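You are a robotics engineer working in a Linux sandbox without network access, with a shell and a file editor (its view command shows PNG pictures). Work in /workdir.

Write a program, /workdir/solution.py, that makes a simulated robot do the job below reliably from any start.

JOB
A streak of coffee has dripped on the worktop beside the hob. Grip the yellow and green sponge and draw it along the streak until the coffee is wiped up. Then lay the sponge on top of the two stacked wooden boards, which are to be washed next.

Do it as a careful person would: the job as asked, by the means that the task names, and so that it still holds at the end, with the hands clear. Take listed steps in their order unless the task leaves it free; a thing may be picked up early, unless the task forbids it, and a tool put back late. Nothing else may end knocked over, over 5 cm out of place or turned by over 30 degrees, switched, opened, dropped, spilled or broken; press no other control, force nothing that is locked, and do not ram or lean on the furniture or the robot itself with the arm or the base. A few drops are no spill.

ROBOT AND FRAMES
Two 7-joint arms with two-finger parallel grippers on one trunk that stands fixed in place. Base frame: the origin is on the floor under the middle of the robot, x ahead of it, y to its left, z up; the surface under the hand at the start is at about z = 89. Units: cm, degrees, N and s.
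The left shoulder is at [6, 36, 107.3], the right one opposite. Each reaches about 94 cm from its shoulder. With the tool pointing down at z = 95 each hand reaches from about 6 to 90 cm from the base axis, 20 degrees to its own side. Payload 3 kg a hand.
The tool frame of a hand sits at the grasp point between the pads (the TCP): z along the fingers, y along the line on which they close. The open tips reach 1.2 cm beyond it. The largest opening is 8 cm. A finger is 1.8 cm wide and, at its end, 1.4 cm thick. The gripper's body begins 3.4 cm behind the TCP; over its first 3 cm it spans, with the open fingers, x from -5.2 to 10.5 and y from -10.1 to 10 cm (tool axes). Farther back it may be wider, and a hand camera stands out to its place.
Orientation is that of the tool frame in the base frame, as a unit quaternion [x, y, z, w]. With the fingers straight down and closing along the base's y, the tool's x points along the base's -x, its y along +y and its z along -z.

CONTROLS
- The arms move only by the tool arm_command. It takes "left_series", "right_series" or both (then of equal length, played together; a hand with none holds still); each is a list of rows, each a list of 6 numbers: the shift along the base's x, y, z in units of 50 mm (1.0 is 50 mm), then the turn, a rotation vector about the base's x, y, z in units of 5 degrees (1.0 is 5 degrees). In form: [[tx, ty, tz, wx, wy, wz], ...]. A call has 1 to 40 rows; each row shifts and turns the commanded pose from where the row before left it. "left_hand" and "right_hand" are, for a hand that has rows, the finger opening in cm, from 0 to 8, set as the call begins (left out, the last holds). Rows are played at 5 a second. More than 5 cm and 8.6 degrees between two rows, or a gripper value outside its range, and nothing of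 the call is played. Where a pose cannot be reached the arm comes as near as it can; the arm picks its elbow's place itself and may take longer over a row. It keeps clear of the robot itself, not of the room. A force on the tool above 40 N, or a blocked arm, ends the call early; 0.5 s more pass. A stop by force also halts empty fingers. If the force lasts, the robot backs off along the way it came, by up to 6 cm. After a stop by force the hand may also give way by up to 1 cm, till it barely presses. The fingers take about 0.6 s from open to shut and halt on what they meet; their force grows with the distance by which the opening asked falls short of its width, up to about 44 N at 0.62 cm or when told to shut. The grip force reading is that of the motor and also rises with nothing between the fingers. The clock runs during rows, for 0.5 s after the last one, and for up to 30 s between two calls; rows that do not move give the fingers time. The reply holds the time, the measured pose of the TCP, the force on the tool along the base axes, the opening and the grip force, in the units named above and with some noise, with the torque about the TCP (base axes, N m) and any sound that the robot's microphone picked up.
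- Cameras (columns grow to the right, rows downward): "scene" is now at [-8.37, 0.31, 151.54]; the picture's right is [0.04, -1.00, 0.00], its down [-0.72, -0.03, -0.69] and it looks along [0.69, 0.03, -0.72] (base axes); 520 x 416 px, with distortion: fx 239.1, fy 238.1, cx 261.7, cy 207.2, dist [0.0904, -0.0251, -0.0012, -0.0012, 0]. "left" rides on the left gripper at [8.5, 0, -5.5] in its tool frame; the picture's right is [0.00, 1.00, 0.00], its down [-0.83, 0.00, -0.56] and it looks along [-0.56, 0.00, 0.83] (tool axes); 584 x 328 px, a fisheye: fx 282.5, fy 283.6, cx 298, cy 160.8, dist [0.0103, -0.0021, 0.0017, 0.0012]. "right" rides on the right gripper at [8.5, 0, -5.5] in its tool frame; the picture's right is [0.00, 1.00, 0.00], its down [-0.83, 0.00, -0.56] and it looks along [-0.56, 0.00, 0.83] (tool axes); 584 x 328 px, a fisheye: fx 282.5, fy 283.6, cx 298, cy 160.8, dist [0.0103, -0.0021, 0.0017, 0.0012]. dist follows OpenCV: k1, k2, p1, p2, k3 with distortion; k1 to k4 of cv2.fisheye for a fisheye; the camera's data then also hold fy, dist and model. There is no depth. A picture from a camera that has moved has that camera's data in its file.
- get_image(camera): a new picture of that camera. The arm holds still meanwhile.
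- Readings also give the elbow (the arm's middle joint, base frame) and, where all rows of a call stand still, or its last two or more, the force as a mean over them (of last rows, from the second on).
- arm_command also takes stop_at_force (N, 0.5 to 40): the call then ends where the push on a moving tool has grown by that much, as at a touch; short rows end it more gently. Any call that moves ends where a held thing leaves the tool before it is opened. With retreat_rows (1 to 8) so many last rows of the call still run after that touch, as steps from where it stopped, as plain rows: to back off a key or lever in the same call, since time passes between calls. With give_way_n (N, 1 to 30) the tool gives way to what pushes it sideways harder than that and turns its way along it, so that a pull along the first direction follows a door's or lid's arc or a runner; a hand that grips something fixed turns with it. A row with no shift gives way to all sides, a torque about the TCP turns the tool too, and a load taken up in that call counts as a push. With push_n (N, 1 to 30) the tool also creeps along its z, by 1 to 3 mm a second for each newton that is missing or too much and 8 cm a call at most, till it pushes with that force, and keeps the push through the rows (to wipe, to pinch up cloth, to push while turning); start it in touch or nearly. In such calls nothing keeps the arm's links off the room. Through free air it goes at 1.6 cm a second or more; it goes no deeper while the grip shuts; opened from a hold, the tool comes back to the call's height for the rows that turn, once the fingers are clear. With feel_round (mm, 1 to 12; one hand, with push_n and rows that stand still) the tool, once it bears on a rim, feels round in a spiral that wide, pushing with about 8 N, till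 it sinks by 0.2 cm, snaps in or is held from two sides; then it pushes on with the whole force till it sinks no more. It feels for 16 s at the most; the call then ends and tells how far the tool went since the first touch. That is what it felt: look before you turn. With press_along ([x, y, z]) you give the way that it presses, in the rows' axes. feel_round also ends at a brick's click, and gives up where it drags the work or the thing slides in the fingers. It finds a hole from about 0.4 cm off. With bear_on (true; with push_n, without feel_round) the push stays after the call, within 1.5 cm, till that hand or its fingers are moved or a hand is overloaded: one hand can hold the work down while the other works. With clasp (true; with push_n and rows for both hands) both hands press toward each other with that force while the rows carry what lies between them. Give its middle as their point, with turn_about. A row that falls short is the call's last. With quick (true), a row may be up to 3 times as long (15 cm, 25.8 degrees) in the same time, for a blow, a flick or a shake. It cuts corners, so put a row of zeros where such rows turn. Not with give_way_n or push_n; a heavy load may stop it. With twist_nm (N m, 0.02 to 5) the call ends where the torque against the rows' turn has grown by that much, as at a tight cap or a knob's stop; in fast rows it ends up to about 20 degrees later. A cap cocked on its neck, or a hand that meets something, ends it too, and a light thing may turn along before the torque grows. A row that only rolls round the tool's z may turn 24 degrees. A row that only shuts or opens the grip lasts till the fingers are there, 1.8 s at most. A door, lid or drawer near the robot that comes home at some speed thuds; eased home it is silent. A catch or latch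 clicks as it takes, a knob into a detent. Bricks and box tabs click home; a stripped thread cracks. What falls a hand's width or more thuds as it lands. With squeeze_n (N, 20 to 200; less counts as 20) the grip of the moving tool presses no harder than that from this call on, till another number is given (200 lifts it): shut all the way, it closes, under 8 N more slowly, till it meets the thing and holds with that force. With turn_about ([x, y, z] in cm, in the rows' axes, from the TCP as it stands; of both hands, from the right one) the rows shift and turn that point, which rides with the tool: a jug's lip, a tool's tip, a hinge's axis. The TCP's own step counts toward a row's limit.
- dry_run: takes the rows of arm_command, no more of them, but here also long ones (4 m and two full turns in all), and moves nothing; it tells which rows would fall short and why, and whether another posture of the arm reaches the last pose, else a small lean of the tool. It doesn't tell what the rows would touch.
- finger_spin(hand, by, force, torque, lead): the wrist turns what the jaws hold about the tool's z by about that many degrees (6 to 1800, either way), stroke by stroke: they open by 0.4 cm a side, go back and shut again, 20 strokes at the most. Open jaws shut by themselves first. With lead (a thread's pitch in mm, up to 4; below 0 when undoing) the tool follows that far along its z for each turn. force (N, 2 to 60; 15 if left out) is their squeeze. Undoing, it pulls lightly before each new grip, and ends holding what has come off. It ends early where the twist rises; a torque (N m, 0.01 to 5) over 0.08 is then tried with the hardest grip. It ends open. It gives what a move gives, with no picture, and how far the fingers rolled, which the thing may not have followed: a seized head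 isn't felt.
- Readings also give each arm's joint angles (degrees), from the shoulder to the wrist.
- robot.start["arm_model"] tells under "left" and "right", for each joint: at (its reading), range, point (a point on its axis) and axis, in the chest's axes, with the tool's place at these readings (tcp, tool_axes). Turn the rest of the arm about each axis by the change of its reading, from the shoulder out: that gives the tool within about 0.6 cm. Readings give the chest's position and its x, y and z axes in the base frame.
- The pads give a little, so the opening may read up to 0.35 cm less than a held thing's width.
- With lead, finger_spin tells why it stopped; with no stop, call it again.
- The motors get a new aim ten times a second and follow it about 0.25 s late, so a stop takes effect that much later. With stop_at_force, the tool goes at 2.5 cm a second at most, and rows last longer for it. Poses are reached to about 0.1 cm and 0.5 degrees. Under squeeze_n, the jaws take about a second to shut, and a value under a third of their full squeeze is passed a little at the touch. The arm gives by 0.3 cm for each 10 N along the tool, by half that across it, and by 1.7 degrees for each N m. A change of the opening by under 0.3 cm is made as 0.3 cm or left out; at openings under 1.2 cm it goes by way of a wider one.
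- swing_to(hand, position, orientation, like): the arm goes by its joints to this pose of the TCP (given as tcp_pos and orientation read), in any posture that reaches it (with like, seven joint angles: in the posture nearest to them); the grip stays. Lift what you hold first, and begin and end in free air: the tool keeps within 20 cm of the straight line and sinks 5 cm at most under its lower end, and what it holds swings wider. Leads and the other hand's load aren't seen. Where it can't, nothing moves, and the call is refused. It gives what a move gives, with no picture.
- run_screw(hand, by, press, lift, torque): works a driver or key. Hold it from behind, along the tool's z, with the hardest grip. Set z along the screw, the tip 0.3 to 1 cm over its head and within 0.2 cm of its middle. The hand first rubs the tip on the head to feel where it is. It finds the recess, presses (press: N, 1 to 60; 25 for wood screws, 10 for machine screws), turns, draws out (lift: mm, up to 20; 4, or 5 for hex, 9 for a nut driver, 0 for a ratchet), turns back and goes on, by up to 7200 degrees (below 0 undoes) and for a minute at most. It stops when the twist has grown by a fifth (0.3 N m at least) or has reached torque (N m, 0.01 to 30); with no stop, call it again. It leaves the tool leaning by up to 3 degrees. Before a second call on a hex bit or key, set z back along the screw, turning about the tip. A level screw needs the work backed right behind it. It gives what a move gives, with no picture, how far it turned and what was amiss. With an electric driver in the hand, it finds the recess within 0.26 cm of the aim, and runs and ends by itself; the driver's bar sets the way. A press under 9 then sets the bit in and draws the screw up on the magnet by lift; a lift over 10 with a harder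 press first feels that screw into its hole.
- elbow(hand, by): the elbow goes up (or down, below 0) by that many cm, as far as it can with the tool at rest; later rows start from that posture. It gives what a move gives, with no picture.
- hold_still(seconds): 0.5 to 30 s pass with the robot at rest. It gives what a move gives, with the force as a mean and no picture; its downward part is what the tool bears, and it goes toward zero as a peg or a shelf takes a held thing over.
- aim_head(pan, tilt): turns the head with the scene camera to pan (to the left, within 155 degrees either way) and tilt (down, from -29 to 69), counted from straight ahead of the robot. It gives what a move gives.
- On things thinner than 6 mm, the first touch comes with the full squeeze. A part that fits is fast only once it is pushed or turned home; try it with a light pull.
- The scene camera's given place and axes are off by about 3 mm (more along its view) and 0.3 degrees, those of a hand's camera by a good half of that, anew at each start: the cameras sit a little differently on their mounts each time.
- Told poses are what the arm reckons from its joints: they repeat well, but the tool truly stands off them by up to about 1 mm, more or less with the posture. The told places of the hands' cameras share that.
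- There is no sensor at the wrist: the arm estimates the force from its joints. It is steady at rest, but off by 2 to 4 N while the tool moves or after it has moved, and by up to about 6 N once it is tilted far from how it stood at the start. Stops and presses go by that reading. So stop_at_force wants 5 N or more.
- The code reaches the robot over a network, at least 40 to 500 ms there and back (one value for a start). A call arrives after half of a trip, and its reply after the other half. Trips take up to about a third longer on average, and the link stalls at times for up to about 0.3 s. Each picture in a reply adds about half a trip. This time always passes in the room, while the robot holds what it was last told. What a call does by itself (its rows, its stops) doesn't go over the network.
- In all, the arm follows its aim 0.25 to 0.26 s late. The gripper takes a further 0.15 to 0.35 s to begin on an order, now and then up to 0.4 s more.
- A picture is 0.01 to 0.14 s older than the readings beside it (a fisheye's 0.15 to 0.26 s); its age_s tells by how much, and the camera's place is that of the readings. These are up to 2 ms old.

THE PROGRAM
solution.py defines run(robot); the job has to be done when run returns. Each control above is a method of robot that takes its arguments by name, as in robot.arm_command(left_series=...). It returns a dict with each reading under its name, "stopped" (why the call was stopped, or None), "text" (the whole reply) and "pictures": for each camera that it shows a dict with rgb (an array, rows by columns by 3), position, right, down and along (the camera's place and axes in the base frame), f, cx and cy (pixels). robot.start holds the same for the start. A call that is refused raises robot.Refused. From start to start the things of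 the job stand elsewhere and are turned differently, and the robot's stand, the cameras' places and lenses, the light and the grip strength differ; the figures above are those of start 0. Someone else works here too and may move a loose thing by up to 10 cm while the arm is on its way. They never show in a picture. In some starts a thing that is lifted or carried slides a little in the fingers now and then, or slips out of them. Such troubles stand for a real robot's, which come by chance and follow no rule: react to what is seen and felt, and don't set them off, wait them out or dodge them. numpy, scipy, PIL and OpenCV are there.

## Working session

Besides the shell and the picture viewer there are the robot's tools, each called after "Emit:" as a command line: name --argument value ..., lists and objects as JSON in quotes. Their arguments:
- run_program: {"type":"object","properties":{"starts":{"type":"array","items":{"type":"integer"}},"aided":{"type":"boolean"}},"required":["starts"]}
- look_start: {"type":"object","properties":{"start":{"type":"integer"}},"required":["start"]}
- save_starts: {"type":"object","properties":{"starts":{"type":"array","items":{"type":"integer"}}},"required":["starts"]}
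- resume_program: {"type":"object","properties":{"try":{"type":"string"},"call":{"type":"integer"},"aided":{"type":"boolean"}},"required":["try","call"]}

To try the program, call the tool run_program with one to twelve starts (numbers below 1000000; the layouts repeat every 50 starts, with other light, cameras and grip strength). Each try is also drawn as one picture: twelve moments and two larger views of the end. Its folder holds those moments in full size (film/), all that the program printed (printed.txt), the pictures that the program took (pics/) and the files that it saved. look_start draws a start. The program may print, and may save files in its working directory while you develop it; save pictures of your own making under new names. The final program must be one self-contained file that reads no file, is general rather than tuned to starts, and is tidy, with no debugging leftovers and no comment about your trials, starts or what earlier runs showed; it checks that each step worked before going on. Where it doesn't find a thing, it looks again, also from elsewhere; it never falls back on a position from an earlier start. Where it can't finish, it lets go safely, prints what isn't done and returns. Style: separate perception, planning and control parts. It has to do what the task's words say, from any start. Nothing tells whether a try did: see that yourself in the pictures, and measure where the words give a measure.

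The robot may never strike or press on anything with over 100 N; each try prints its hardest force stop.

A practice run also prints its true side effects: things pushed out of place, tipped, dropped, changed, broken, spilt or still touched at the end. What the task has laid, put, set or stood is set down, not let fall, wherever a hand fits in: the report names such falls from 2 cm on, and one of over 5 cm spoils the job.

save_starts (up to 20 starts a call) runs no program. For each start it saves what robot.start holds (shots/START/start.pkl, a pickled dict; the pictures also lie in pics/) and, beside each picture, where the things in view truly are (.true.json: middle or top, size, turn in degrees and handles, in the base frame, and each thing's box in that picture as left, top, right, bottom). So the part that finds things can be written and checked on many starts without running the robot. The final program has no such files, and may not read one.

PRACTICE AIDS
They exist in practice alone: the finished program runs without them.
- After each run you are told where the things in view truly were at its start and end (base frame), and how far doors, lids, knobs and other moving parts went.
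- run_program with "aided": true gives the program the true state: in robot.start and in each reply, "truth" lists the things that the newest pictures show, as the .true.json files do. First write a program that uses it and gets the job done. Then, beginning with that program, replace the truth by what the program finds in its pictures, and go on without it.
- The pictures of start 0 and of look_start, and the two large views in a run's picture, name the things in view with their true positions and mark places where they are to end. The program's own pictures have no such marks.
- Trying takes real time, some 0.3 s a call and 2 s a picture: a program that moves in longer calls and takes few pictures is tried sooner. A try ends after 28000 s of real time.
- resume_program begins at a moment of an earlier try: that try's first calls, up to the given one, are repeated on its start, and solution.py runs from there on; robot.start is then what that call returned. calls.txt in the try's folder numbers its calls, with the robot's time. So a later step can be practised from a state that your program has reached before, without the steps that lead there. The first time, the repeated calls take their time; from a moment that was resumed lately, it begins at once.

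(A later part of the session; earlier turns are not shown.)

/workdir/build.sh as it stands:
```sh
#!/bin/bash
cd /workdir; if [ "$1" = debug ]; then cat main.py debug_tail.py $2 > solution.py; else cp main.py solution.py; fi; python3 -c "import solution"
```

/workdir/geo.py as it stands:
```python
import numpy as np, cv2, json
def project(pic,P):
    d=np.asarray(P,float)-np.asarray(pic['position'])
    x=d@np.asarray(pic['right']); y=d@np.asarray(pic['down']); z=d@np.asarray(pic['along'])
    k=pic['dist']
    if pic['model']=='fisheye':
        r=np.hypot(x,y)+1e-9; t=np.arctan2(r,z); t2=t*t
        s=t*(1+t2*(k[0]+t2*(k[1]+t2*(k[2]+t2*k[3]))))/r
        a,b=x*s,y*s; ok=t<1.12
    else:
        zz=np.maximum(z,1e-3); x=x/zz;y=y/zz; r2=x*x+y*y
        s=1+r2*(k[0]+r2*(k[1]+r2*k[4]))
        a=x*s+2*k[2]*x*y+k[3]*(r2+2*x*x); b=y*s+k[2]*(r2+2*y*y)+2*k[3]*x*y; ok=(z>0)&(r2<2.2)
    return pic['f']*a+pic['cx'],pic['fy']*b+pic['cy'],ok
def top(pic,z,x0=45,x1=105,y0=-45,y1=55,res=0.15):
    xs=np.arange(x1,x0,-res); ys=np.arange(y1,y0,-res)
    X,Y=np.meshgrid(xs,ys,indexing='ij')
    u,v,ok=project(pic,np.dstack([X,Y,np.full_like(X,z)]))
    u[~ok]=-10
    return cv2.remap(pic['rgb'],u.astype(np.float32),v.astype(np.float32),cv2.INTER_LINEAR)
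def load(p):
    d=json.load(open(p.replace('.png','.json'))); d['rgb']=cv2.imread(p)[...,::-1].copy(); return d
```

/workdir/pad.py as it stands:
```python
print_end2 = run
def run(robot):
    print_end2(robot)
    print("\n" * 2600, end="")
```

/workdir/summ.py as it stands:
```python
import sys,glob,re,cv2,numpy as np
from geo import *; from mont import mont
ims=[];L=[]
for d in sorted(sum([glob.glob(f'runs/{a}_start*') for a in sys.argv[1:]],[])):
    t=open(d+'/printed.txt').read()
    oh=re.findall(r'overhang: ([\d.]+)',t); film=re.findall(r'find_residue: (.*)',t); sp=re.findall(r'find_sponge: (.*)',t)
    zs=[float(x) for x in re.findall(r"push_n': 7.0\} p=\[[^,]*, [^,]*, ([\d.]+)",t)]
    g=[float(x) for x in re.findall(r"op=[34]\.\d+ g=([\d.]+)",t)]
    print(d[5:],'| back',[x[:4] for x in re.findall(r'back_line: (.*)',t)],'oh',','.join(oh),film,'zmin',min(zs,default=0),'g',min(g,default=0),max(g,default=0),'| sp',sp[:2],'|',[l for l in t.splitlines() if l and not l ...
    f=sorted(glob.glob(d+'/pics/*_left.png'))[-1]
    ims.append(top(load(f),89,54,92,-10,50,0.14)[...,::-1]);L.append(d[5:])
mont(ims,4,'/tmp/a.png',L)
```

```bash
cd /workdir && python3 summ.py 008; for s in 11 13; do echo == $s; grep -v '^$' runs/008_start$s/printed.txt | sed -n '/INJECT edge/,$p' | cut -c1-190; done
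```

```text
008_start11 | back ['82.4'] oh 4.8,4.8,4.8,4.7,4.7,4.6,4.8 ['cells 0 film -0.0009'] zmin 90.53 g 0.1 9.9 | sp ['[61.71 -6.63] 64.8 89.0', '[61.73 -6.53] 64.5 89.0'] | ['INJECT edge offset 1.3', 'Setback: INJECTED drop.', 'Done: the coffee is wiped up and the sponge lies on the boards.'] 
008_start13 | back ['87.4'] oh 4.8,4.7,4.7,4.6,4.8,4.9,4.8,4.8 ['cells 0 film 0.0015'] zmin 90.56 g 0.0 9.1 | sp ['[ 65.41 -18.04] -37.4 89.0', '[ 65.28 -18.04] -38.0 89.0'] | ['INJECT edge offset 1.3', 'Setback: INJECTED drop.', 'Done: the coffee is wiped up and the sponge lies on the boards.'] 
008_start4 | back ['82.4'] oh 4.7,4.7,4.7,4.6,4.7,4.7,4.6,4.7 ['cells 0 film -0.0034'] zmin 90.52 g 0.0 10.0 | sp ['[ 65.79 -27.51] -61.9 89.0', '[ 65.72 -27.66] -62.0 89.0'] | ['INJECT edge offset -0.7', 'Setback: INJECTED drop.', 'Done: the coffee is wiped up and the sponge lies on the boards.'] 
008_start5 | back ['82.2'] oh 5.0,5.0,4.9,4.8,4.8,4.8,4.8 ['cells 0 film -0.0015'] zmin 90.5 g 0.1 9.1 | sp ['[ 64.13 -11.25] -49.3 89.0', '[ 64.36 -11.24] -49.5 89.0'] | ['INJECT edge offset 2.2', 'Setback: INJECTED drop.', 'Done: the coffee is wiped up and the sponge lies on the boards.'] 
== 11
INJECT edge offset 1.3
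    52.4 left  n=5 {} p=[68.0, 16.2, 95.13] yaw=0 F=[1.0, 0.3, -1.6] op=3.49 g=9.1  
  > sponge_overhang: 4.8
    54.5 left  n=5 {} p=[68.13, 23.57, 95.34] yaw=15 F=[-1.0, -1.5, -0.8] op=3.46 g=9.0  
    56.8 left  n=5 {'left_hand': 8.0} p=[68.14, 23.55, 95.36] yaw=15 F=[-1.1, -1.4, -0.6] op=7.96 g=0.1  
    57.7 left  n=1 {} p=[68.17, 23.5, 98.32] yaw=15 F=[-0.1, 1.1, -2.7] op=7.96 g=0.1  
    59.8 left  n=5 {'left_hand': 3.6} p=[68.15, 23.51, 98.4] yaw=15 F=[0.0, -0.1, -2.6] op=3.63 g=0.1  
Setback: INJECTED drop.
    62.2 left  n=5 {'left_hand': 8.0} p=[68.15, 23.51, 98.4] yaw=15 F=[0.0, -0.1, -2.5] op=8.0 g=0.0  
    63.3 left  n=2 {} p=[68.08, 23.52, 100.95] yaw=15 F=[0.5, 0.3, -0.8] op=8.0 g=0.0  
  > find_sponge: [69.45 22.41] 8.2 89.0
    65.0 left  n=2 {} p=[69.48, 22.4, 101.01] yaw=8 F=[-2.1, 1.8, -1.8] op=8.0 g=0.0  
  > find_sponge: [69.31 22.43] 8.4 89.0
    66.8 left  n=2 {} p=[69.33, 22.4, 101.0] yaw=0 F=[-1.5, 0.5, -1.6] op=8.0 g=0.1  
    69.1 left  n=5 {'left_hand': 1.5} p=[69.33, 22.39, 101.02] yaw=0 F=[-1.5, 0.5, -1.5] op=1.47 g=0.1  
    70.4 left  n=3 {} p=[69.37, 22.41, 95.99] yaw=0 F=[-1.6, -0.3, 0.3] op=1.47 g=0.0  
    72.4 left  n=7 {'stop_at_force': 6.0} p=[69.39, 22.4, 94.74] yaw=0 F=[-0.5, 0.9, 3.8] op=1.49 g=0.3 stopped in row 6 (left hand): the force on the tool changed by as much as was asked; t
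    74.2 left  n=4 {'stop_at_force': 6.0} p=[69.42, 22.37, 94.25] yaw=0 F=[0.8, -0.1, 5.6] op=1.49 g=0.3 stopped in row 4 (left hand): the force on the tool changed by as much as was asked; 
    76.3 left  n=7 {'push_n': 4.0} p=[69.35, 22.41, 94.49] yaw=0 F=[1.5, 0.1, 3.6] op=1.47 g=0.0  
    78.2 left  n=6 {'push_n': 4.0} p=[69.37, 16.62, 93.56] yaw=0 F=[0.9, -0.2, -0.8] op=1.47 g=0.0  
    80.0 left  n=5 {} p=[69.35, 16.6, 101.07] yaw=0 F=[-1.8, -1.0, -1.2] op=1.47 g=0.0  
    82.5 left  n=5 {'left_hand': 8.0} p=[69.35, 16.61, 101.03] yaw=0 F=[-2.2, -0.3, -1.2] op=8.0 g=0.0  
  > find_sponge: [68.57 20.69] 8.1 89.0
    84.2 left  n=2 {} p=[68.6, 20.67, 101.04] yaw=8 F=[0.0, -0.2, -1.0] op=8.0 g=0.0  
  > find_sponge: [68.59 20.65] 8.2 89.0
    85.9 left  n=2 {} p=[68.59, 20.63, 101.02] yaw=-0 F=[-0.2, -0.2, -1.3] op=8.0 g=0.0  
    88.6 left  n=5 {'left_hand': 1.5} p=[68.6, 20.64, 101.01] yaw=-0 F=[-0.2, -0.2, -1.1] op=1.47 g=0.0  
    90.0 left  n=3 {} p=[68.6, 20.64, 95.85] yaw=-0 F=[-1.1, 0.3, -2.0] op=1.47 g=0.1  
    92.1 left  n=7 {'stop_at_force': 6.0} p=[68.66, 20.68, 93.39] yaw=-0 F=[0.4, 0.7, 2.2] op=1.47 g=0.0  
    94.2 left  n=7 {'push_n': 4.0} p=[68.61, 20.67, 93.3] yaw=-0 F=[0.2, 0.1, 3.4] op=1.47 g=0.1  
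    95.9 left  n=5 {'push_n': 4.0} p=[68.65, 16.75, 93.27] yaw=0 F=[-1.7, 2.5, 3.0] op=1.47 g=0.1  
    97.6 left  n=5 {} p=[68.61, 16.66, 100.76] yaw=-0 F=[-0.7, 0.0, -0.9] op=1.47 g=0.1  
   100.2 left  n=5 {'left_hand': 8.0} p=[68.6, 16.65, 100.79] yaw=-0 F=[-0.7, -0.2, -0.6] op=7.98 g=0.1  
  > find_sponge: [68.54 16.85] 8.4 89.0
   101.9 left  n=2 {} p=[68.59, 16.91, 101.0] yaw=8 F=[-0.7, 1.2, -0.7] op=7.98 g=0.0  
  > find_sponge: [68.59 16.83] 8.4 89.0
   103.8 left  n=3 {} p=[68.55, 16.69, 95.95] yaw=8 F=[0.7, 0.9, -0.9] op=7.98 g=0.1  
  > find_sponge: [68.63 16.83] 8.4 89.0
   107.5 left  n=12 {'stop_at_force': 6.0} p=[68.56, 16.72, 91.27] yaw=8 F=[0.3, 0.8, -2.8] op=7.98 g=0.0  
   110.1 left  n=5 {'left_hand': 3.6} p=[68.54, 16.72, 91.3] yaw=8 F=[0.3, 0.8, -2.0] op=3.8 g=7.8  
   111.2 left  n=2 {} p=[68.52, 16.75, 92.9] yaw=8 F=[-0.3, 0.4, -1.3] op=3.8 g=7.8  
  > sponge_overhang: 4.7
  > sponge_overhang: 4.7
   114.6 left  n=10 {} p=[68.29, -0.85, 93.11] yaw=0 F=[-1.1, -0.3, -1.1] op=3.8 g=8.0  
   116.3 left  n=5 {'stop_at_force': 6.0} p=[68.24, -0.85, 91.29] yaw=0 F=[-0.2, 0.3, 1.3] op=3.8 g=7.8  
   119.0 left  n=7 {'push_n': 7.0} p=[68.31, -0.88, 91.02] yaw=0 F=[0.2, 0.9, 6.3] op=3.74 g=9.1  
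   123.3 left  n=18 {'push_n': 7.0} p=[68.07, 16.07, 90.81] yaw=0 F=[-1.4, -5.3, 7.6] op=3.74 g=9.0  
   127.4 left  n=17 {'push_n': 7.0} p=[68.41, -0.17, 90.72] yaw=1 F=[-0.2, 5.8, 8.1] op=3.74 g=9.1  
   131.5 left  n=17 {'push_n': 7.0} p=[67.95, 15.82, 90.68] yaw=0 F=[1.6, -4.1, 5.7] op=3.74 g=8.3  
   135.7 left  n=17 {'push_n': 7.0} p=[68.37, -0.36, 90.56] yaw=1 F=[-1.2, 4.3, 8.8] op=3.74 g=9.0  
   139.8 left  n=17 {'push_n': 7.0} p=[68.14, 15.98, 90.53] yaw=0 F=[1.1, -4.3, 9.3] op=3.74 g=9.0  
   141.7 left  n=6 {} p=[68.02, 16.29, 95.13] yaw=0 F=[-0.1, -0.2, -0.7] op=3.72 g=8.2  
  > sponge_overhang: 4.6
   144.8 left  n=10 {} p=[73.41, 32.86, 95.41] yaw=0 F=[-0.2, -0.3, -1.2] op=3.72 g=8.2  
   148.5 right n=15 {} p=[66.24, -3.13, 106.96] yaw=-0 F=[-1.3, 0.7, 0.4] op=8.0 g=0.0  
  > find_residue: cells 0 film -0.0009
  > find_boards: [72.95 32.66] -0.2
   153.8 right n=15 {} p=[53.86, -43.91, 115.07] yaw=0 F=[0.9, 0.1, 0.1] op=8.0 g=0.0  
  > sponge_overhang: 4.8
   155.1 left  n=1 {} p=[72.96, 32.6, 95.42] yaw=-0 F=[0.6, -0.8, -1.0] op=3.72 g=8.1  
   157.0 left  n=6 {'stop_at_force': 6.0} p=[72.95, 32.63, 93.47] yaw=-0 F=[-1.6, -0.2, 0.3] op=3.74 g=8.7  
   159.3 left  n=5 {'left_hand': 8.0} p=[72.93, 32.62, 93.42] yaw=-0 F=[-1.2, -0.1, -1.7] op=8.0 g=0.1  
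   161.2 left  n=6 {} p=[72.94, 32.63, 103.4] yaw=-0 F=[-1.4, 0.5, -0.8] op=8.0 g=0.1  
   162.8 left  n=4 {} p=[67.93, 28.63, 112.89] yaw=-0 F=[-1.3, 0.3, -1.6] op=8.0 g=0.0  
  > find_boards: [73.35 33.07] 0.1
  > find_sponge: [72.89 32.66] -0.1 91.4
   165.7 left  n=6 {} p=[55.93, 39.99, 114.98] yaw=-0 F=[0.5, 0.0, -1.4] op=8.0 g=0.1  
Done: the coffee is wiped up and the sponge lies on the boards.
== 13
INJECT edge offset 1.3
    72.2 left  n=6 {} p=[72.95, 15.95, 95.17] yaw=0 F=[-2.4, -0.5, -1.7] op=3.77 g=7.8  
  > sponge_overhang: 4.6
    74.2 left  n=5 {} p=[73.04, 23.59, 95.43] yaw=15 F=[-1.4, -1.8, -1.2] op=3.77 g=8.3  
    76.3 left  n=5 {'left_hand': 8.0} p=[73.04, 23.6, 95.44] yaw=15 F=[-1.1, -1.6, -0.9] op=7.96 g=0.0  
    77.2 left  n=1 {} p=[73.05, 23.64, 98.43] yaw=15 F=[0.6, 0.3, -1.1] op=7.96 g=0.1  
    79.5 left  n=5 {'left_hand': 3.6} p=[73.04, 23.61, 98.42] yaw=15 F=[0.2, 0.5, 1.0] op=3.59 g=0.0  
Setback: INJECTED drop.
    81.8 left  n=5 {'left_hand': 8.0} p=[73.05, 23.61, 98.42] yaw=15 F=[0.3, 0.4, 1.0] op=8.01 g=0.0  
    82.9 left  n=2 {} p=[73.05, 23.53, 101.05] yaw=15 F=[0.2, 0.6, -0.5] op=8.01 g=0.1  
  > find_sponge: [73.63 22.38] 10.6 89.0
    84.5 left  n=1 {} p=[73.59, 22.4, 100.96] yaw=11 F=[0.0, 0.2, -0.3] op=8.01 g=0.1  
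  > find_sponge: [73.68 22.42] 10.9 89.0
    86.2 left  n=2 {} p=[73.71, 22.45, 100.92] yaw=-0 F=[-1.3, -1.1, -2.0] op=8.01 g=0.0  
    88.7 left  n=5 {'left_hand': 1.5} p=[73.71, 22.48, 100.93] yaw=0 F=[-1.2, -1.2, -1.9] op=1.56 g=0.1  
    89.9 left  n=3 {} p=[73.63, 22.45, 95.96] yaw=0 F=[-0.1, -0.3, -0.2] op=1.56 g=0.0  
    91.7 left  n=7 {'stop_at_force': 6.0} p=[73.72, 22.49, 95.07] yaw=0 F=[-0.6, 1.1, 3.6] op=1.56 g=0.1 stopped in row 5 (left hand): the force on the tool changed by as much as was asked; 
    93.3 left  n=5 {'stop_at_force': 6.0} p=[73.72, 22.44, 94.55] yaw=0 F=[-1.3, -0.9, 6.8] op=1.56 g=0.2 stopped in row 5 (left hand): the force on the tool changed by as much as was asked;
    95.4 left  n=7 {'push_n': 4.0} p=[73.69, 22.46, 94.86] yaw=0 F=[0.1, -1.9, 4.5] op=1.56 g=0.1  
    97.3 left  n=6 {'push_n': 4.0} p=[73.55, 16.62, 94.05] yaw=0 F=[-0.8, -0.2, 0.1] op=1.56 g=0.1  
    98.8 left  n=4 {} p=[73.59, 16.59, 101.03] yaw=0 F=[-0.1, -0.8, -2.0] op=1.56 g=0.1  
   101.3 left  n=5 {'left_hand': 8.0} p=[73.59, 16.58, 101.03] yaw=0 F=[-0.2, -0.8, -2.1] op=8.01 g=0.1  
  > find_sponge: [72.89 21.  ] 3.0 89.0
   103.0 left  n=2 {} p=[72.86, 20.98, 100.97] yaw=3 F=[1.4, -0.1, 0.4] op=8.01 g=0.0  
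  > find_sponge: [72.9  21.02] 3.1 89.0
   104.4 left  n=1 {} p=[72.88, 21.1, 101.03] yaw=-0 F=[0.2, 1.2, -0.1] op=8.01 g=0.1  
   106.7 left  n=5 {'left_hand': 1.5} p=[72.92, 21.07, 100.99] yaw=-0 F=[-1.0, 2.0, 0.4] op=1.51 g=0.0  
   108.0 left  n=3 {} p=[72.97, 21.07, 95.91] yaw=0 F=[-0.7, -0.5, 0.2] op=1.51 g=0.0  
   110.1 left  n=7 {'stop_at_force': 6.0} p=[72.97, 21.0, 93.28] yaw=-0 F=[-0.7, 0.0, 4.9] op=1.51 g=0.1  
   112.2 left  n=7 {'push_n': 4.0} p=[72.98, 21.07, 93.31] yaw=-0 F=[-1.0, -1.1, 3.7] op=1.51 g=0.0  
   113.9 left  n=5 {'push_n': 4.0} p=[72.92, 16.77, 93.26] yaw=0 F=[-0.5, 1.7, 2.3] op=1.51 g=0.1  
   115.6 left  n=5 {} p=[72.8, 16.66, 100.81] yaw=0 F=[-0.2, 0.9, -0.8] op=1.51 g=0.0  
   118.1 left  n=5 {'left_hand': 8.0} p=[72.8, 16.65, 100.82] yaw=0 F=[-0.3, 0.8, -0.5] op=8.01 g=0.1  
  > find_sponge: [72.85 16.78] 3.5 89.0
   119.5 left  n=1 {} p=[72.86, 16.85, 100.91] yaw=3 F=[-0.2, 0.9, -1.1] op=8.01 g=0.0  
  > find_sponge: [72.87 16.77] 3.4 89.0
   121.3 left  n=3 {} p=[72.86, 16.69, 95.89] yaw=3 F=[1.1, -0.6, 0.2] op=8.01 g=0.0  
  > find_sponge: [72.89 16.8 ] 3.6 89.0
   125.0 left  n=12 {'stop_at_force': 6.0} p=[72.86, 16.68, 91.43] yaw=3 F=[-0.5, 1.2, 0.8] op=8.01 g=0.1  
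   127.3 left  n=5 {'left_hand': 3.6} p=[72.86, 16.68, 91.43] yaw=3 F=[-0.8, 0.8, 2.7] op=3.82 g=7.8  
   128.4 left  n=2 {} p=[72.83, 16.71, 92.94] yaw=3 F=[0.0, -1.3, -2.4] op=3.8 g=7.5  
  > sponge_overhang: 4.8
  > sponge_overhang: 4.9
   131.8 left  n=10 {} p=[73.19, -0.83, 93.11] yaw=0 F=[1.0, 1.4, 0.6] op=3.8 g=7.9  
   133.4 left  n=5 {'stop_at_force': 6.0} p=[73.2, -0.84, 91.4] yaw=0 F=[-0.9, -1.2, 2.3] op=3.82 g=8.1  
   135.5 left  n=7 {'push_n': 7.0} p=[73.21, -0.84, 91.13] yaw=0 F=[-1.2, -0.4, 5.8] op=3.8 g=9.1  
   139.8 left  n=18 {'push_n': 7.0} p=[73.07, 16.02, 90.84] yaw=0 F=[-0.8, -3.2, 7.6] op=3.8 g=8.8  
   143.9 left  n=17 {'push_n': 7.0} p=[73.11, -0.29, 90.78] yaw=0 F=[-2.8, 5.5, 6.4] op=3.8 g=8.8  
   148.0 left  n=17 {'push_n': 7.0} p=[73.04, 15.68, 90.71] yaw=0 F=[-1.3, -4.8, 7.3] op=3.8 g=8.8  
   152.1 left  n=17 {'push_n': 7.0} p=[73.09, -0.26, 90.65] yaw=0 F=[-1.0, 5.4, 8.1] op=3.8 g=9.1  
   156.2 left  n=17 {'push_n': 7.0} p=[73.01, 15.73, 90.66] yaw=0 F=[-0.6, -3.4, 9.0] op=3.8 g=8.7  
   157.9 left  n=5 {} p=[72.97, 15.96, 95.15] yaw=0 F=[-0.1, -0.6, -1.3] op=3.77 g=8.1  
  > sponge_overhang: 4.8
   160.9 left  n=10 {} p=[78.3, 32.87, 95.41] yaw=0 F=[-1.5, -0.7, -0.8] op=3.77 g=8.2  
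   165.3 right n=15 {} p=[71.14, -3.26, 107.16] yaw=-0 F=[1.4, 0.3, 0.2] op=7.98 g=0.0  
  > find_residue: cells 0 film 0.0015
  > find_boards: [78.02 32.86] 1.9
   171.2 right n=15 {} p=[53.98, -43.97, 114.9] yaw=-0 F=[1.1, -0.4, 0.9] op=7.98 g=0.1  
  > sponge_overhang: 4.8
   172.4 left  n=1 {} p=[78.01, 32.84, 95.4] yaw=2 F=[0.8, 1.0, -0.3] op=3.77 g=7.9  
   174.1 left  n=5 {'stop_at_force': 6.0} p=[78.03, 32.83, 93.59] yaw=2 F=[0.5, 0.8, 2.4] op=3.77 g=8.4  
   176.2 left  n=5 {'left_hand': 8.0} p=[78.0, 32.83, 93.42] yaw=2 F=[0.7, -0.4, 0.4] op=7.96 g=0.2  
   178.1 left  n=6 {} p=[77.99, 32.84, 103.4] yaw=2 F=[0.2, 0.9, -2.8] op=7.96 g=0.1  
   179.6 left  n=4 {} p=[73.04, 28.87, 112.92] yaw=0 F=[-1.0, -1.0, -0.5] op=7.96 g=0.1  
  > find_boards: [78.49 32.92] 0.5
  > find_sponge: [77.96 32.76] 1.9 91.4
   182.6 left  n=7 {} p=[56.04, 39.98, 115.0] yaw=0 F=[0.5, 0.0, -1.3] op=7.96 g=0.1  
Done: the coffee is wiped up and the sponge lies on the boards.
```

View /tmp/a.png

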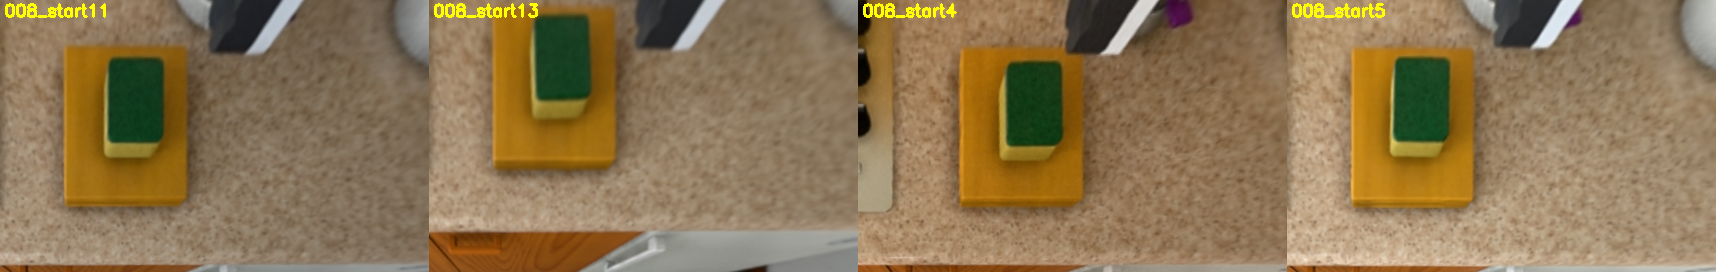

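```bash
cd /workdir && ./build.sh debug pad.py && grep -c INJECT solution.py
```

```text
0
```

Emit:
run_program --starts '[12,15,16,17,18,19,153,254]'

```text
start 12: the program ran to its end; ended at 69 s after 41 calls; force stops 0; side effects: none; picture: runs/009_start12/film.png
truly, at the start (base frame, cm): sponge middle [64.0, -11.7, 90.6]; wooden board middle [73.0, 33.0, 90.8], turned 180.0 degrees; coffee filter basket middle [89.6, -12.2, 113.2], turned to 0.0 degrees (shut 0.0, open 105.0); wooden board middle [73.0, 33.0, 89.6], turned 180.0 degrees; coffee jug middle [89.0, -10.4, 99.8], turned 106.0 degrees; ignition button middle [68.2, 55.2, 89.7], slid to -0.0 (shut 0.0, open 0.2); front right burner knob middle [74.5, 55.2, 90.5], turned to 0.0 degrees (shut 0.0, open 170.0); coffee maker middle [94.8, -11.4, 104.5], turned -166.0 degrees; coffee maker tank lid middle [102.5, -9.4, 119.5], turned to -0.0 degrees (shut 0.0, open 100.0)
truly, at the end (base frame, cm): sponge middle [73.6, 33.1, 93.0]; wooden board middle [73.0, 33.0, 90.8], turned 180.0 degrees; wooden board middle [73.0, 33.0, 89.6], turned 180.0 degrees; ignition button middle [68.2, 55.2, 89.7], slid to -0.0 (shut 0.0, open 0.2); front right burner knob middle [74.5, 55.2, 90.5], turned to 0.0 degrees (shut 0.0, open 170.0); front left burner knob middle [81.5, 55.2, 90.5], turned to 0.0 degrees (shut 0.0, open 170.0); back right burner knob middle [88.5, 55.2, 90.5], turned to 0.0 degrees (shut 0.0, open 170.0)
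truly, parts that move: coffee filter basket turns from 0 (shut) to 105 (open) degrees: 0 at the start, 0 to 0 on the way, 0 at the end; ignition button slides from 0 (shut) to 2 (open) mm: -0 at the start, -0 to -0 on the way, -0 at the end; front right burner knob turns from 0 (shut) to 170 (open) degrees: 0 at the start, 0 to 0 on the way, 0 at the end; coffee maker tank lid turns from 0 (shut) to 100 (open) degrees: -0 at the start, -0 to -0 on the way, -0 at the end; front left burner knob turns from 0 (shut) to 170 (open) degrees: 0 at the start, 0 to 0 on the way, 0 at the end; kettle lid turns from 0 (shut) to 82 (open) degrees: -0 at the start, -0 to -0 on the way, -0 at the end; kettle switch turns from 0 (shut) to 14 (open) degrees: 0 at the start, 0 to 0 on the way, 0 at the end; back right burner knob turns from 0 (shut) to 170 (open) degrees: 0 at the start, 0 to 0 on the way, 0 at the end

start 15: the program ran to its end; ended at 108 s after 55 calls; force stops 0; side effects: none; picture: runs/009_start15/film.png
truly, at the start (base frame, cm): sponge middle [64.9, -29.1, 90.6]; wooden board middle [73.0, 28.0, 90.8], turned -180.0 degrees; wooden board middle [73.0, 28.0, 89.6], turned -180.0 degrees; kettle lid middle [95.2, 12.5, 112.2], turned to -0.0 degrees (shut 0.0, open 82.0); ignition button middle [68.2, 50.2, 89.7], slid to -0.0 (shut 0.0, open 0.2); kettle switch middle [85.3, 9.2, 92.8], turned to 0.0 degrees (shut 0.0, open 14.0); front right burner knob middle [74.5, 50.2, 90.5], turned to 0.0 degrees (shut 0.0, open 170.0); kettle middle [92.4, 13.2, 101.4], turned 168.0 degrees; coffee filter basket middle [89.6, -17.2, 113.2], turned to 0.0 degrees (shut 0.0, open 105.0); front left burner knob middle [81.5, 50.2, 90.5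], turned to 0.0 degrees (shut 0.0, open 170.0)
truly, at the end (base frame, cm): sponge middle [73.1, 27.9, 93.0]; wooden board middle [73.0, 28.0, 90.8], turned 180.0 degrees; ignition button middle [68.2, 50.2, 89.7], slid to -0.0 (shut 0.0, open 0.2); front right burner knob middle [74.5, 50.2, 90.5], turned to 0.0 degrees (shut 0.0, open 170.0); wooden board middle [73.0, 28.0, 89.6], turned 180.0 degrees; front left burner knob middle [81.5, 50.2, 90.5], turned to 0.0 degrees (shut 0.0, open 170.0); back right burner knob middle [88.5, 50.2, 90.5], turned to 0.0 degrees (shut 0.0, open 170.0); coffee filter basket middle [89.6, -17.2, 113.2], turned to 0.0 degrees (shut 0.0, open 105.0)
truly, parts that move: kettle lid turns from 0 (shut) to 82 (open) degrees: -0 at the start, -0 to -0 on the way, -0 at the end; ignition button slides from 0 (shut) to 2 (open) mm: -0 at the start, -0 to -0 on the way, -0 at the end; kettle switch turns from 0 (shut) to 14 (open) degrees: 0 at the start, 0 to 0 on the way, 0 at the end; front right burner knob turns from 0 (shut) to 170 (open) degrees: 0 at the start, 0 to 0 on the way, 0 at the end; coffee filter basket turns from 0 (shut) to 105 (open) degrees: 0 at the start, 0 to 0 on the way, 0 at the end; front left burner knob turns from 0 (shut) to 170 (open) degrees: 0 at the start, 0 to 0 on the way, 0 at the end; back right burner knob turns from 0 (shut) to 170 (open) degrees: 0 at the start, 0 to 0 on the way, 0 at the end; coffee maker tank lid turns from 0 (shut) to 100 (open) degrees: -0 at the start, -0 to -0 on the way, -0 at the end

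start 16: the program ran to its end; ended at 71 s after 41 calls; force stops 0; side effects: none; picture: runs/009_start16/film.png
truly, at the start (base frame, cm): sponge middle [64.9, -10.1, 90.6]; wooden board middle [73.0, 33.0, 90.8], turned 180.0 degrees; coffee filter basket middle [89.6, -12.2, 113.2], turned to 0.0 degrees (shut 0.0, open 105.0); coffee jug middle [89.0, -10.4, 99.8], turned 106.0 degrees; wooden board middle [73.0, 33.0, 89.6], turned 180.0 degrees; coffee maker tank lid middle [102.5, -9.4, 119.5], turned to -0.0 degrees (shut 0.0, open 100.0); ignition button middle [68.2, 55.2, 89.7], slid to -0.0 (shut 0.0, open 0.2); coffee maker middle [94.8, -11.4, 104.5], turned -166.0 degrees
truly, at the end (base frame, cm): sponge middle [73.4, 32.7, 93.0]; wooden board middle [73.0, 33.0, 90.8], turned 180.0 degrees; wooden board middle [73.0, 33.0, 89.6], turned 180.0 degrees; ignition button middle [68.2, 55.2, 89.7], slid to -0.0 (shut 0.0, open 0.2); front right burner knob middle [74.5, 55.2, 90.5], turned to 0.0 degrees (shut 0.0, open 170.0); front left burner knob middle [81.5, 55.2, 90.5], turned to 0.0 degrees (shut 0.0, open 170.0); back right burner knob middle [88.5, 55.2, 90.5], turned to 0.0 degrees (shut 0.0, open 170.0); kettle switch middle [85.3, 14.2, 92.8], turned to 0.0 degrees (shut 0.0, open 14.0)
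truly, parts that move: coffee filter basket turns from 0 (shut) to 105 (open) degrees: 0 at the start, 0 to 0 on the way, 0 at the end; coffee maker tank lid turns from 0 (shut) to 100 (open) degrees: -0 at the start, -0 to -0 on the way, -0 at the end; ignition button slides from 0 (shut) to 2 (open) mm: -0 at the start, -0 to -0 on the way, -0 at the end; front right burner knob turns from 0 (shut) to 170 (open) degrees: 0 at the start, 0 to 0 on the way, 0 at the end; front left burner knob turns from 0 (shut) to 170 (open) degrees: 0 at the start, 0 to 0 on the way, 0 at the end; kettle lid turns from 0 (shut) to 82 (open) degrees: -0 at the start, -0 to -0 on the way, -0 at the end; kettle switch turns from 0 (shut) to 14 (open) degrees: 0 at the start, 0 to 0 on the way, 0 at the end; back right burner knob turns from 0 (shut) to 170 (open) degrees: 0 at the start, 0 to 0 on the way, 0 at the end

start 17: the program ran to its end; ended at 98 s after 55 calls; force stops 0; side effects: none; picture: runs/009_start17/film.png
truly, at the start (base frame, cm): sponge middle [59.6, -18.8, 90.6]; wooden board middle [73.0, 33.0, 90.8], turned 180.0 degrees; wooden board middle [73.0, 33.0, 89.6], turned 180.0 degrees; ignition button middle [68.2, 55.2, 89.7], slid to -0.0 (shut 0.0, open 0.2); front right burner knob middle [74.5, 55.2, 90.5], turned to 0.0 degrees (shut 0.0, open 170.0); front left burner knob middle [81.5, 55.2, 90.5], turned to 0.0 degrees (shut 0.0, open 170.0); coffee filter basket middle [89.6, -12.2, 113.2], turned to 0.0 degrees (shut 0.0, open 105.0); kettle switch middle [85.3, 14.2, 92.8], turned to 0.0 degrees (shut 0.0, open 14.0); kettle middle [92.4, 18.1, 101.4], turned 168.0 degrees; kettle lid middle [95.2, 17.5, 112.2],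 turned to -0.0 degrees (shut 0.0, open 82.0); back right burner knob middle [88.5, 55.2, 90.5], turned to 0.0 degrees (shut 0.0, open 170.0); coffee jug middle [89.0, -10.4, 99.8], turned 106.0 degrees
truly, at the end (base frame, cm): sponge middle [73.4, 32.8, 93.0]; wooden board middle [73.0, 33.0, 90.8], turned 180.0 degrees; wooden board middle [73.0, 33.0, 89.6], turned 180.0 degrees; ignition button middle [68.2, 55.2, 89.7], slid to -0.0 (shut 0.0, open 0.2); front right burner knob middle [74.5, 55.2, 90.5], turned to 0.0 degrees (shut 0.0, open 170.0); front left burner knob middle [81.5, 55.2, 90.5], turned to 0.0 degrees (shut 0.0, open 170.0); back right burner knob middle [88.5, 55.2, 90.5], turned to 0.0 degrees (shut 0.0, open 170.0); kettle switch middle [85.3, 14.2, 92.8], turned to 0.0 degrees (shut 0.0, open 14.0)
truly, parts that move: ignition button slides from 0 (shut) to 2 (open) mm: -0 at the start, -0 to -0 on the way, -0 at the end; front right burner knob turns from 0 (shut) to 170 (open) degrees: 0 at the start, 0 to 0 on the way, 0 at the end; front left burner knob turns from 0 (shut) to 170 (open) degrees: 0 at the start, 0 to 0 on the way, 0 at the end; coffee filter basket turns from 0 (shut) to 105 (open) degrees: 0 at the start, 0 to 0 on the way, 0 at the end; kettle switch turns from 0 (shut) to 14 (open) degrees: 0 at the start, 0 to 0 on the way, 0 at the end; kettle lid turns from 0 (shut) to 82 (open) degrees: -0 at the start, -0 to -0 on the way, -0 at the end; back right burner knob turns from 0 (shut) to 170 (open) degrees: 0 at the start, 0 to 0 on the way, 0 at the end; coffee maker tank lid turns from 0 (shut) to 100 (open) degrees: -0 at the start, -0 to -0 on the way, -0 at the end

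start 18: the program ran to its end; ended at 172 s after 91 calls; force stops 0; side effects: none; picture: runs/009_start18/film.png
truly, at the start (base frame, cm): sponge middle [68.0, -18.9, 90.6]; wooden board middle [78.0, 28.0, 90.8], turned 180.0 degrees; wooden board middle [78.0, 28.0, 89.6], turned 180.0 degrees
truly, at the end (base frame, cm): sponge middle [78.1, 27.6, 93.0]; wooden board middle [78.0, 28.0, 90.8], turned 180.0 degrees; ignition button middle [73.2, 50.2, 89.7], slid to -0.0 (shut 0.0, open 0.2); front right burner knob middle [79.5, 50.2, 90.5], turned to 0.0 degrees (shut 0.0, open 170.0); wooden board middle [78.0, 28.0, 89.6], turned 180.0 degrees; front left burner knob middle [86.5, 50.2, 90.5], turned to 0.0 degrees (shut 0.0, open 170.0)
truly, parts that move: ignition button slides from 0 (shut) to 2 (open) mm: -0 at the start, -0 to -0 on the way, -0 at the end; front right burner knob turns from 0 (shut) to 170 (open) degrees: 0 at the start, 0 to 0 on the way, 0 at the end; front left burner knob turns from 0 (shut) to 170 (open) degrees: 0 at the start, 0 to 0 on the way, 0 at the end; back right burner knob turns from 0 (shut) to 170 (open) degrees: 0 at the start, 0 to 0 on the way, 0 at the end; coffee filter basket turns from 0 (shut) to 105 (open) degrees: 0 at the start, 0 to 0 on the way, 0 at the end; kettle switch turns from 0 (shut) to 14 (open) degrees: 0 at the start, 0 to 0 on the way, 0 at the end; coffee maker switch turns from -7 (shut) to 7 (open) degrees: -7 at the start, -7 to -7 on the way, -7 at the end; coffee maker tank lid turns from 0 (shut) to 100 (open) degrees: -0 at the start, -0 to -0 on the way, -0 at the end

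start 19: the program ran to its end; ended at 94 s after 56 calls; force stops 0; side effects: none; picture: runs/009_start19/film.png
truly, at the start (base frame, cm): sponge middle [73.4, -24.1, 90.6]; wooden board middle [78.0, 33.0, 90.8], turned -180.0 degrees; coffee filter basket middle [94.6, -12.2, 113.2], turned to 0.0 degrees (shut 0.0, open 105.0); coffee jug middle [94.0, -10.4, 99.8], turned 106.0 degrees; wooden board middle [78.0, 33.0, 89.6], turned -180.0 degrees; ignition button middle [73.2, 55.2, 89.7], slid to -0.0 (shut 0.0, open 0.2)
truly, at the end (base frame, cm): sponge middle [77.5, 32.7, 93.0]; wooden board middle [78.0, 33.0, 90.8], turned 180.0 degrees; ignition button middle [73.2, 55.2, 89.7], slid to -0.0 (shut 0.0, open 0.2); wooden board middle [78.0, 33.0, 89.6], turned 180.0 degrees; front right burner knob middle [79.5, 55.2, 90.5], turned to 0.0 degrees (shut 0.0, open 170.0); front left burner knob middle [86.5, 55.2, 90.5], turned to 0.0 degrees (shut 0.0, open 170.0)
truly, parts that move: coffee filter basket turns from 0 (shut) to 105 (open) degrees: 0 at the start, 0 to 0 on the way, 0 at the end; ignition button slides from 0 (shut) to 2 (open) mm: -0 at the start, -0 to -0 on the way, -0 at the end; front right burner knob turns from 0 (shut) to 170 (open) degrees: 0 at the start, 0 to 0 on the way, 0 at the end; front left burner knob turns from 0 (shut) to 170 (open) degrees: 0 at the start, 0 to 0 on the way, 0 at the end; kettle switch turns from 0 (shut) to 14 (open) degrees: 0 at the start, 0 to 0 on the way, 0 at the end; kettle lid turns from 0 (shut) to 82 (open) degrees: -0 at the start, -0 to -0 on the way, -0 at the end; coffee maker switch turns from -7 (shut) to 7 (open) degrees: -7 at the start, -7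 to -7 on the way, -7 at the end; coffee maker tank lid turns from 0 (shut) to 100 (open) degrees: -0 at the start, -0 to -0 on the way, -0 at the end

start 153: the program ran to its end; ended at 74 s after 41 calls; force stops 0; side effects: none; picture: runs/009_start153/film.png
truly, at the start (base frame, cm): sponge middle [61.1, -5.5, 90.6]; wooden board middle [73.0, 33.0, 90.8], turned 180.0 degrees; coffee filter basket middle [89.6, -12.2, 113.2], turned to 0.0 degrees (shut 0.0, open 105.0); coffee jug middle [89.0, -10.4, 99.8], turned 106.0 degrees; wooden board middle [73.0, 33.0, 89.6], turned 180.0 degrees; coffee maker tank lid middle [102.5, -9.4, 119.5], turned to -0.0 degrees (shut 0.0, open 100.0); ignition button middle [68.2, 55.2, 89.7], slid to -0.0 (shut 0.0, open 0.2); coffee maker middle [94.8, -11.4, 104.5], turned -166.0 degrees; front right burner knob middle [74.5, 55.2, 90.5], turned to 0.0 degrees (shut 0.0, open 170.0); coffee maker switch middle [101.0, -1.9, 96.0], turned to -7.0 degrees (shut -7.0, open 7.0); kettle switch middle [85.3, 14.2, 92.8], turned to 0.0 degrees (shut 0.0, open 14.0)
truly, at the end (base frame, cm): sponge middle [72.4, 32.6, 93.0]; wooden board middle [73.0, 33.0, 90.8], turned 180.0 degrees; wooden board middle [73.0, 33.0, 89.6], turned 180.0 degrees; ignition button middle [68.2, 55.2, 89.7], slid to -0.0 (shut 0.0, open 0.2); front right burner knob middle [74.5, 55.2, 90.5], turned to 0.0 degrees (shut 0.0, open 170.0); front left burner knob middle [81.5, 55.2, 90.5], turned to 0.0 degrees (shut 0.0, open 170.0); back right burner knob middle [88.5, 55.2, 90.5], turned to 0.0 degrees (shut 0.0, open 170.0); kettle switch middle [85.3, 14.2, 92.8], turned to 0.0 degrees (shut 0.0, open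 14.0)
truly, parts that move: coffee filter basket turns from 0 (shut) to 105 (open) degrees: 0 at the start, 0 to 0 on the way, 0 at the end; coffee maker tank lid turns from 0 (shut) to 100 (open) degrees: -0 at the start, -0 to -0 on the way, -0 at the end; ignition button slides from 0 (shut) to 2 (open) mm: -0 at the start, -0 to -0 on the way, -0 at the end; front right burner knob turns from 0 (shut) to 170 (open) degrees: 0 at the start, 0 to 0 on the way, 0 at the end; coffee maker switch turns from -7 (shut) to 7 (open) degrees: -7 at the start, -7 to -7 on the way, -7 at the end; kettle switch turns from 0 (shut) to 14 (open) degrees: 0 at the start, 0 to 0 on the way, 0 at the end; front left burner knob turns from 0 (shut) to 170 (open) degrees: 0 at the start, 0 to 0 on the way, 0 at the end; kettle lid turns from 0 (shut) to 82 (open) degrees: -0 at the start, -0 to -0 on the way, -0 at the end

start 254: the program ran to its end; ended at 93 s after 55 calls; force stops 0; side effects: none; picture: runs/009_start254/film.png
truly, at the start (base frame, cm): sponge middle [65.7, -27.4, 90.6]; wooden board middle [73.0, 28.0, 90.8], turned 180.0 degrees; wooden board middle [73.0, 28.0, 89.6], turned 180.0 degrees; coffee filter basket middle [89.6, -17.2, 113.2], turned to 0.0 degrees (shut 0.0, open 105.0); coffee jug middle [89.0, -15.4, 99.8], turned 106.0 degrees; ignition button middle [68.2, 50.2, 89.7], slid to -0.0 (shut 0.0, open 0.2); front right burner knob middle [74.5, 50.2, 90.5], turned to 0.0 degrees (shut 0.0, open 170.0); kettle lid middle [95.2, 12.5, 112.2], turned to -0.0 degrees (shut 0.0, open 82.0); kettle switch middle [85.3, 9.2, 92.8], turned to 0.0 degrees (shut 0.0, open 14.0); front left burner knob middle [81.5,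 50.2, 90.5], turned to 0.0 degrees (shut 0.0, open 170.0); kettle middle [92.4, 13.1, 101.4], turned 168.0 degrees
truly, at the end (base frame, cm): sponge middle [72.7, 27.9, 93.0]; wooden board middle [73.0, 28.0, 90.8], turned 180.0 degrees; ignition button middle [68.2, 50.2, 89.7], slid to -0.0 (shut 0.0, open 0.2); front right burner knob middle [74.5, 50.2, 90.5], turned to 0.0 degrees (shut 0.0, open 170.0); wooden board middle [73.0, 28.0, 89.6], turned 180.0 degrees; front left burner knob middle [81.5, 50.2, 90.5], turned to 0.0 degrees (shut 0.0, open 170.0); back right burner knob middle [88.5, 50.2, 90.5], turned to 0.0 degrees (shut 0.0, open 170.0); coffee filter basket middle [89.6, -17.2, 113.2], turned to 0.0 degrees (shut 0.0, open 105.0)
truly, parts that move: coffee filter basket turns from 0 (shut) to 105 (open) degrees: 0 at the start, 0 to 0 on the way, 0 at the end; ignition button slides from 0 (shut) to 2 (open) mm: -0 at the start, -0 to -0 on the way, -0 at the end; front right burner knob turns from 0 (shut) to 170 (open) degrees: 0 at the start, 0 to 0 on the way, 0 at the end; kettle lid turns from 0 (shut) to 82 (open) degrees: -0 at the start, -0 to -0 on the way, -0 at the end; kettle switch turns from 0 (shut) to 14 (open) degrees: 0 at the start, 0 to 0 on the way, 0 at the end; front left burner knob turns from 0 (shut) to 170 (open) degrees: 0 at the start, 0 to 0 on the way, 0 at the end; back right burner knob turns from 0 (shut) to 170 (open) degrees: 0 at the start, 0 to 0 on the way, 0 at the end; coffee maker tank lid turns from 0 (shut) to 100 (open) degrees: -0 at the start, -0 to -0 on the way, -0 at the end
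```

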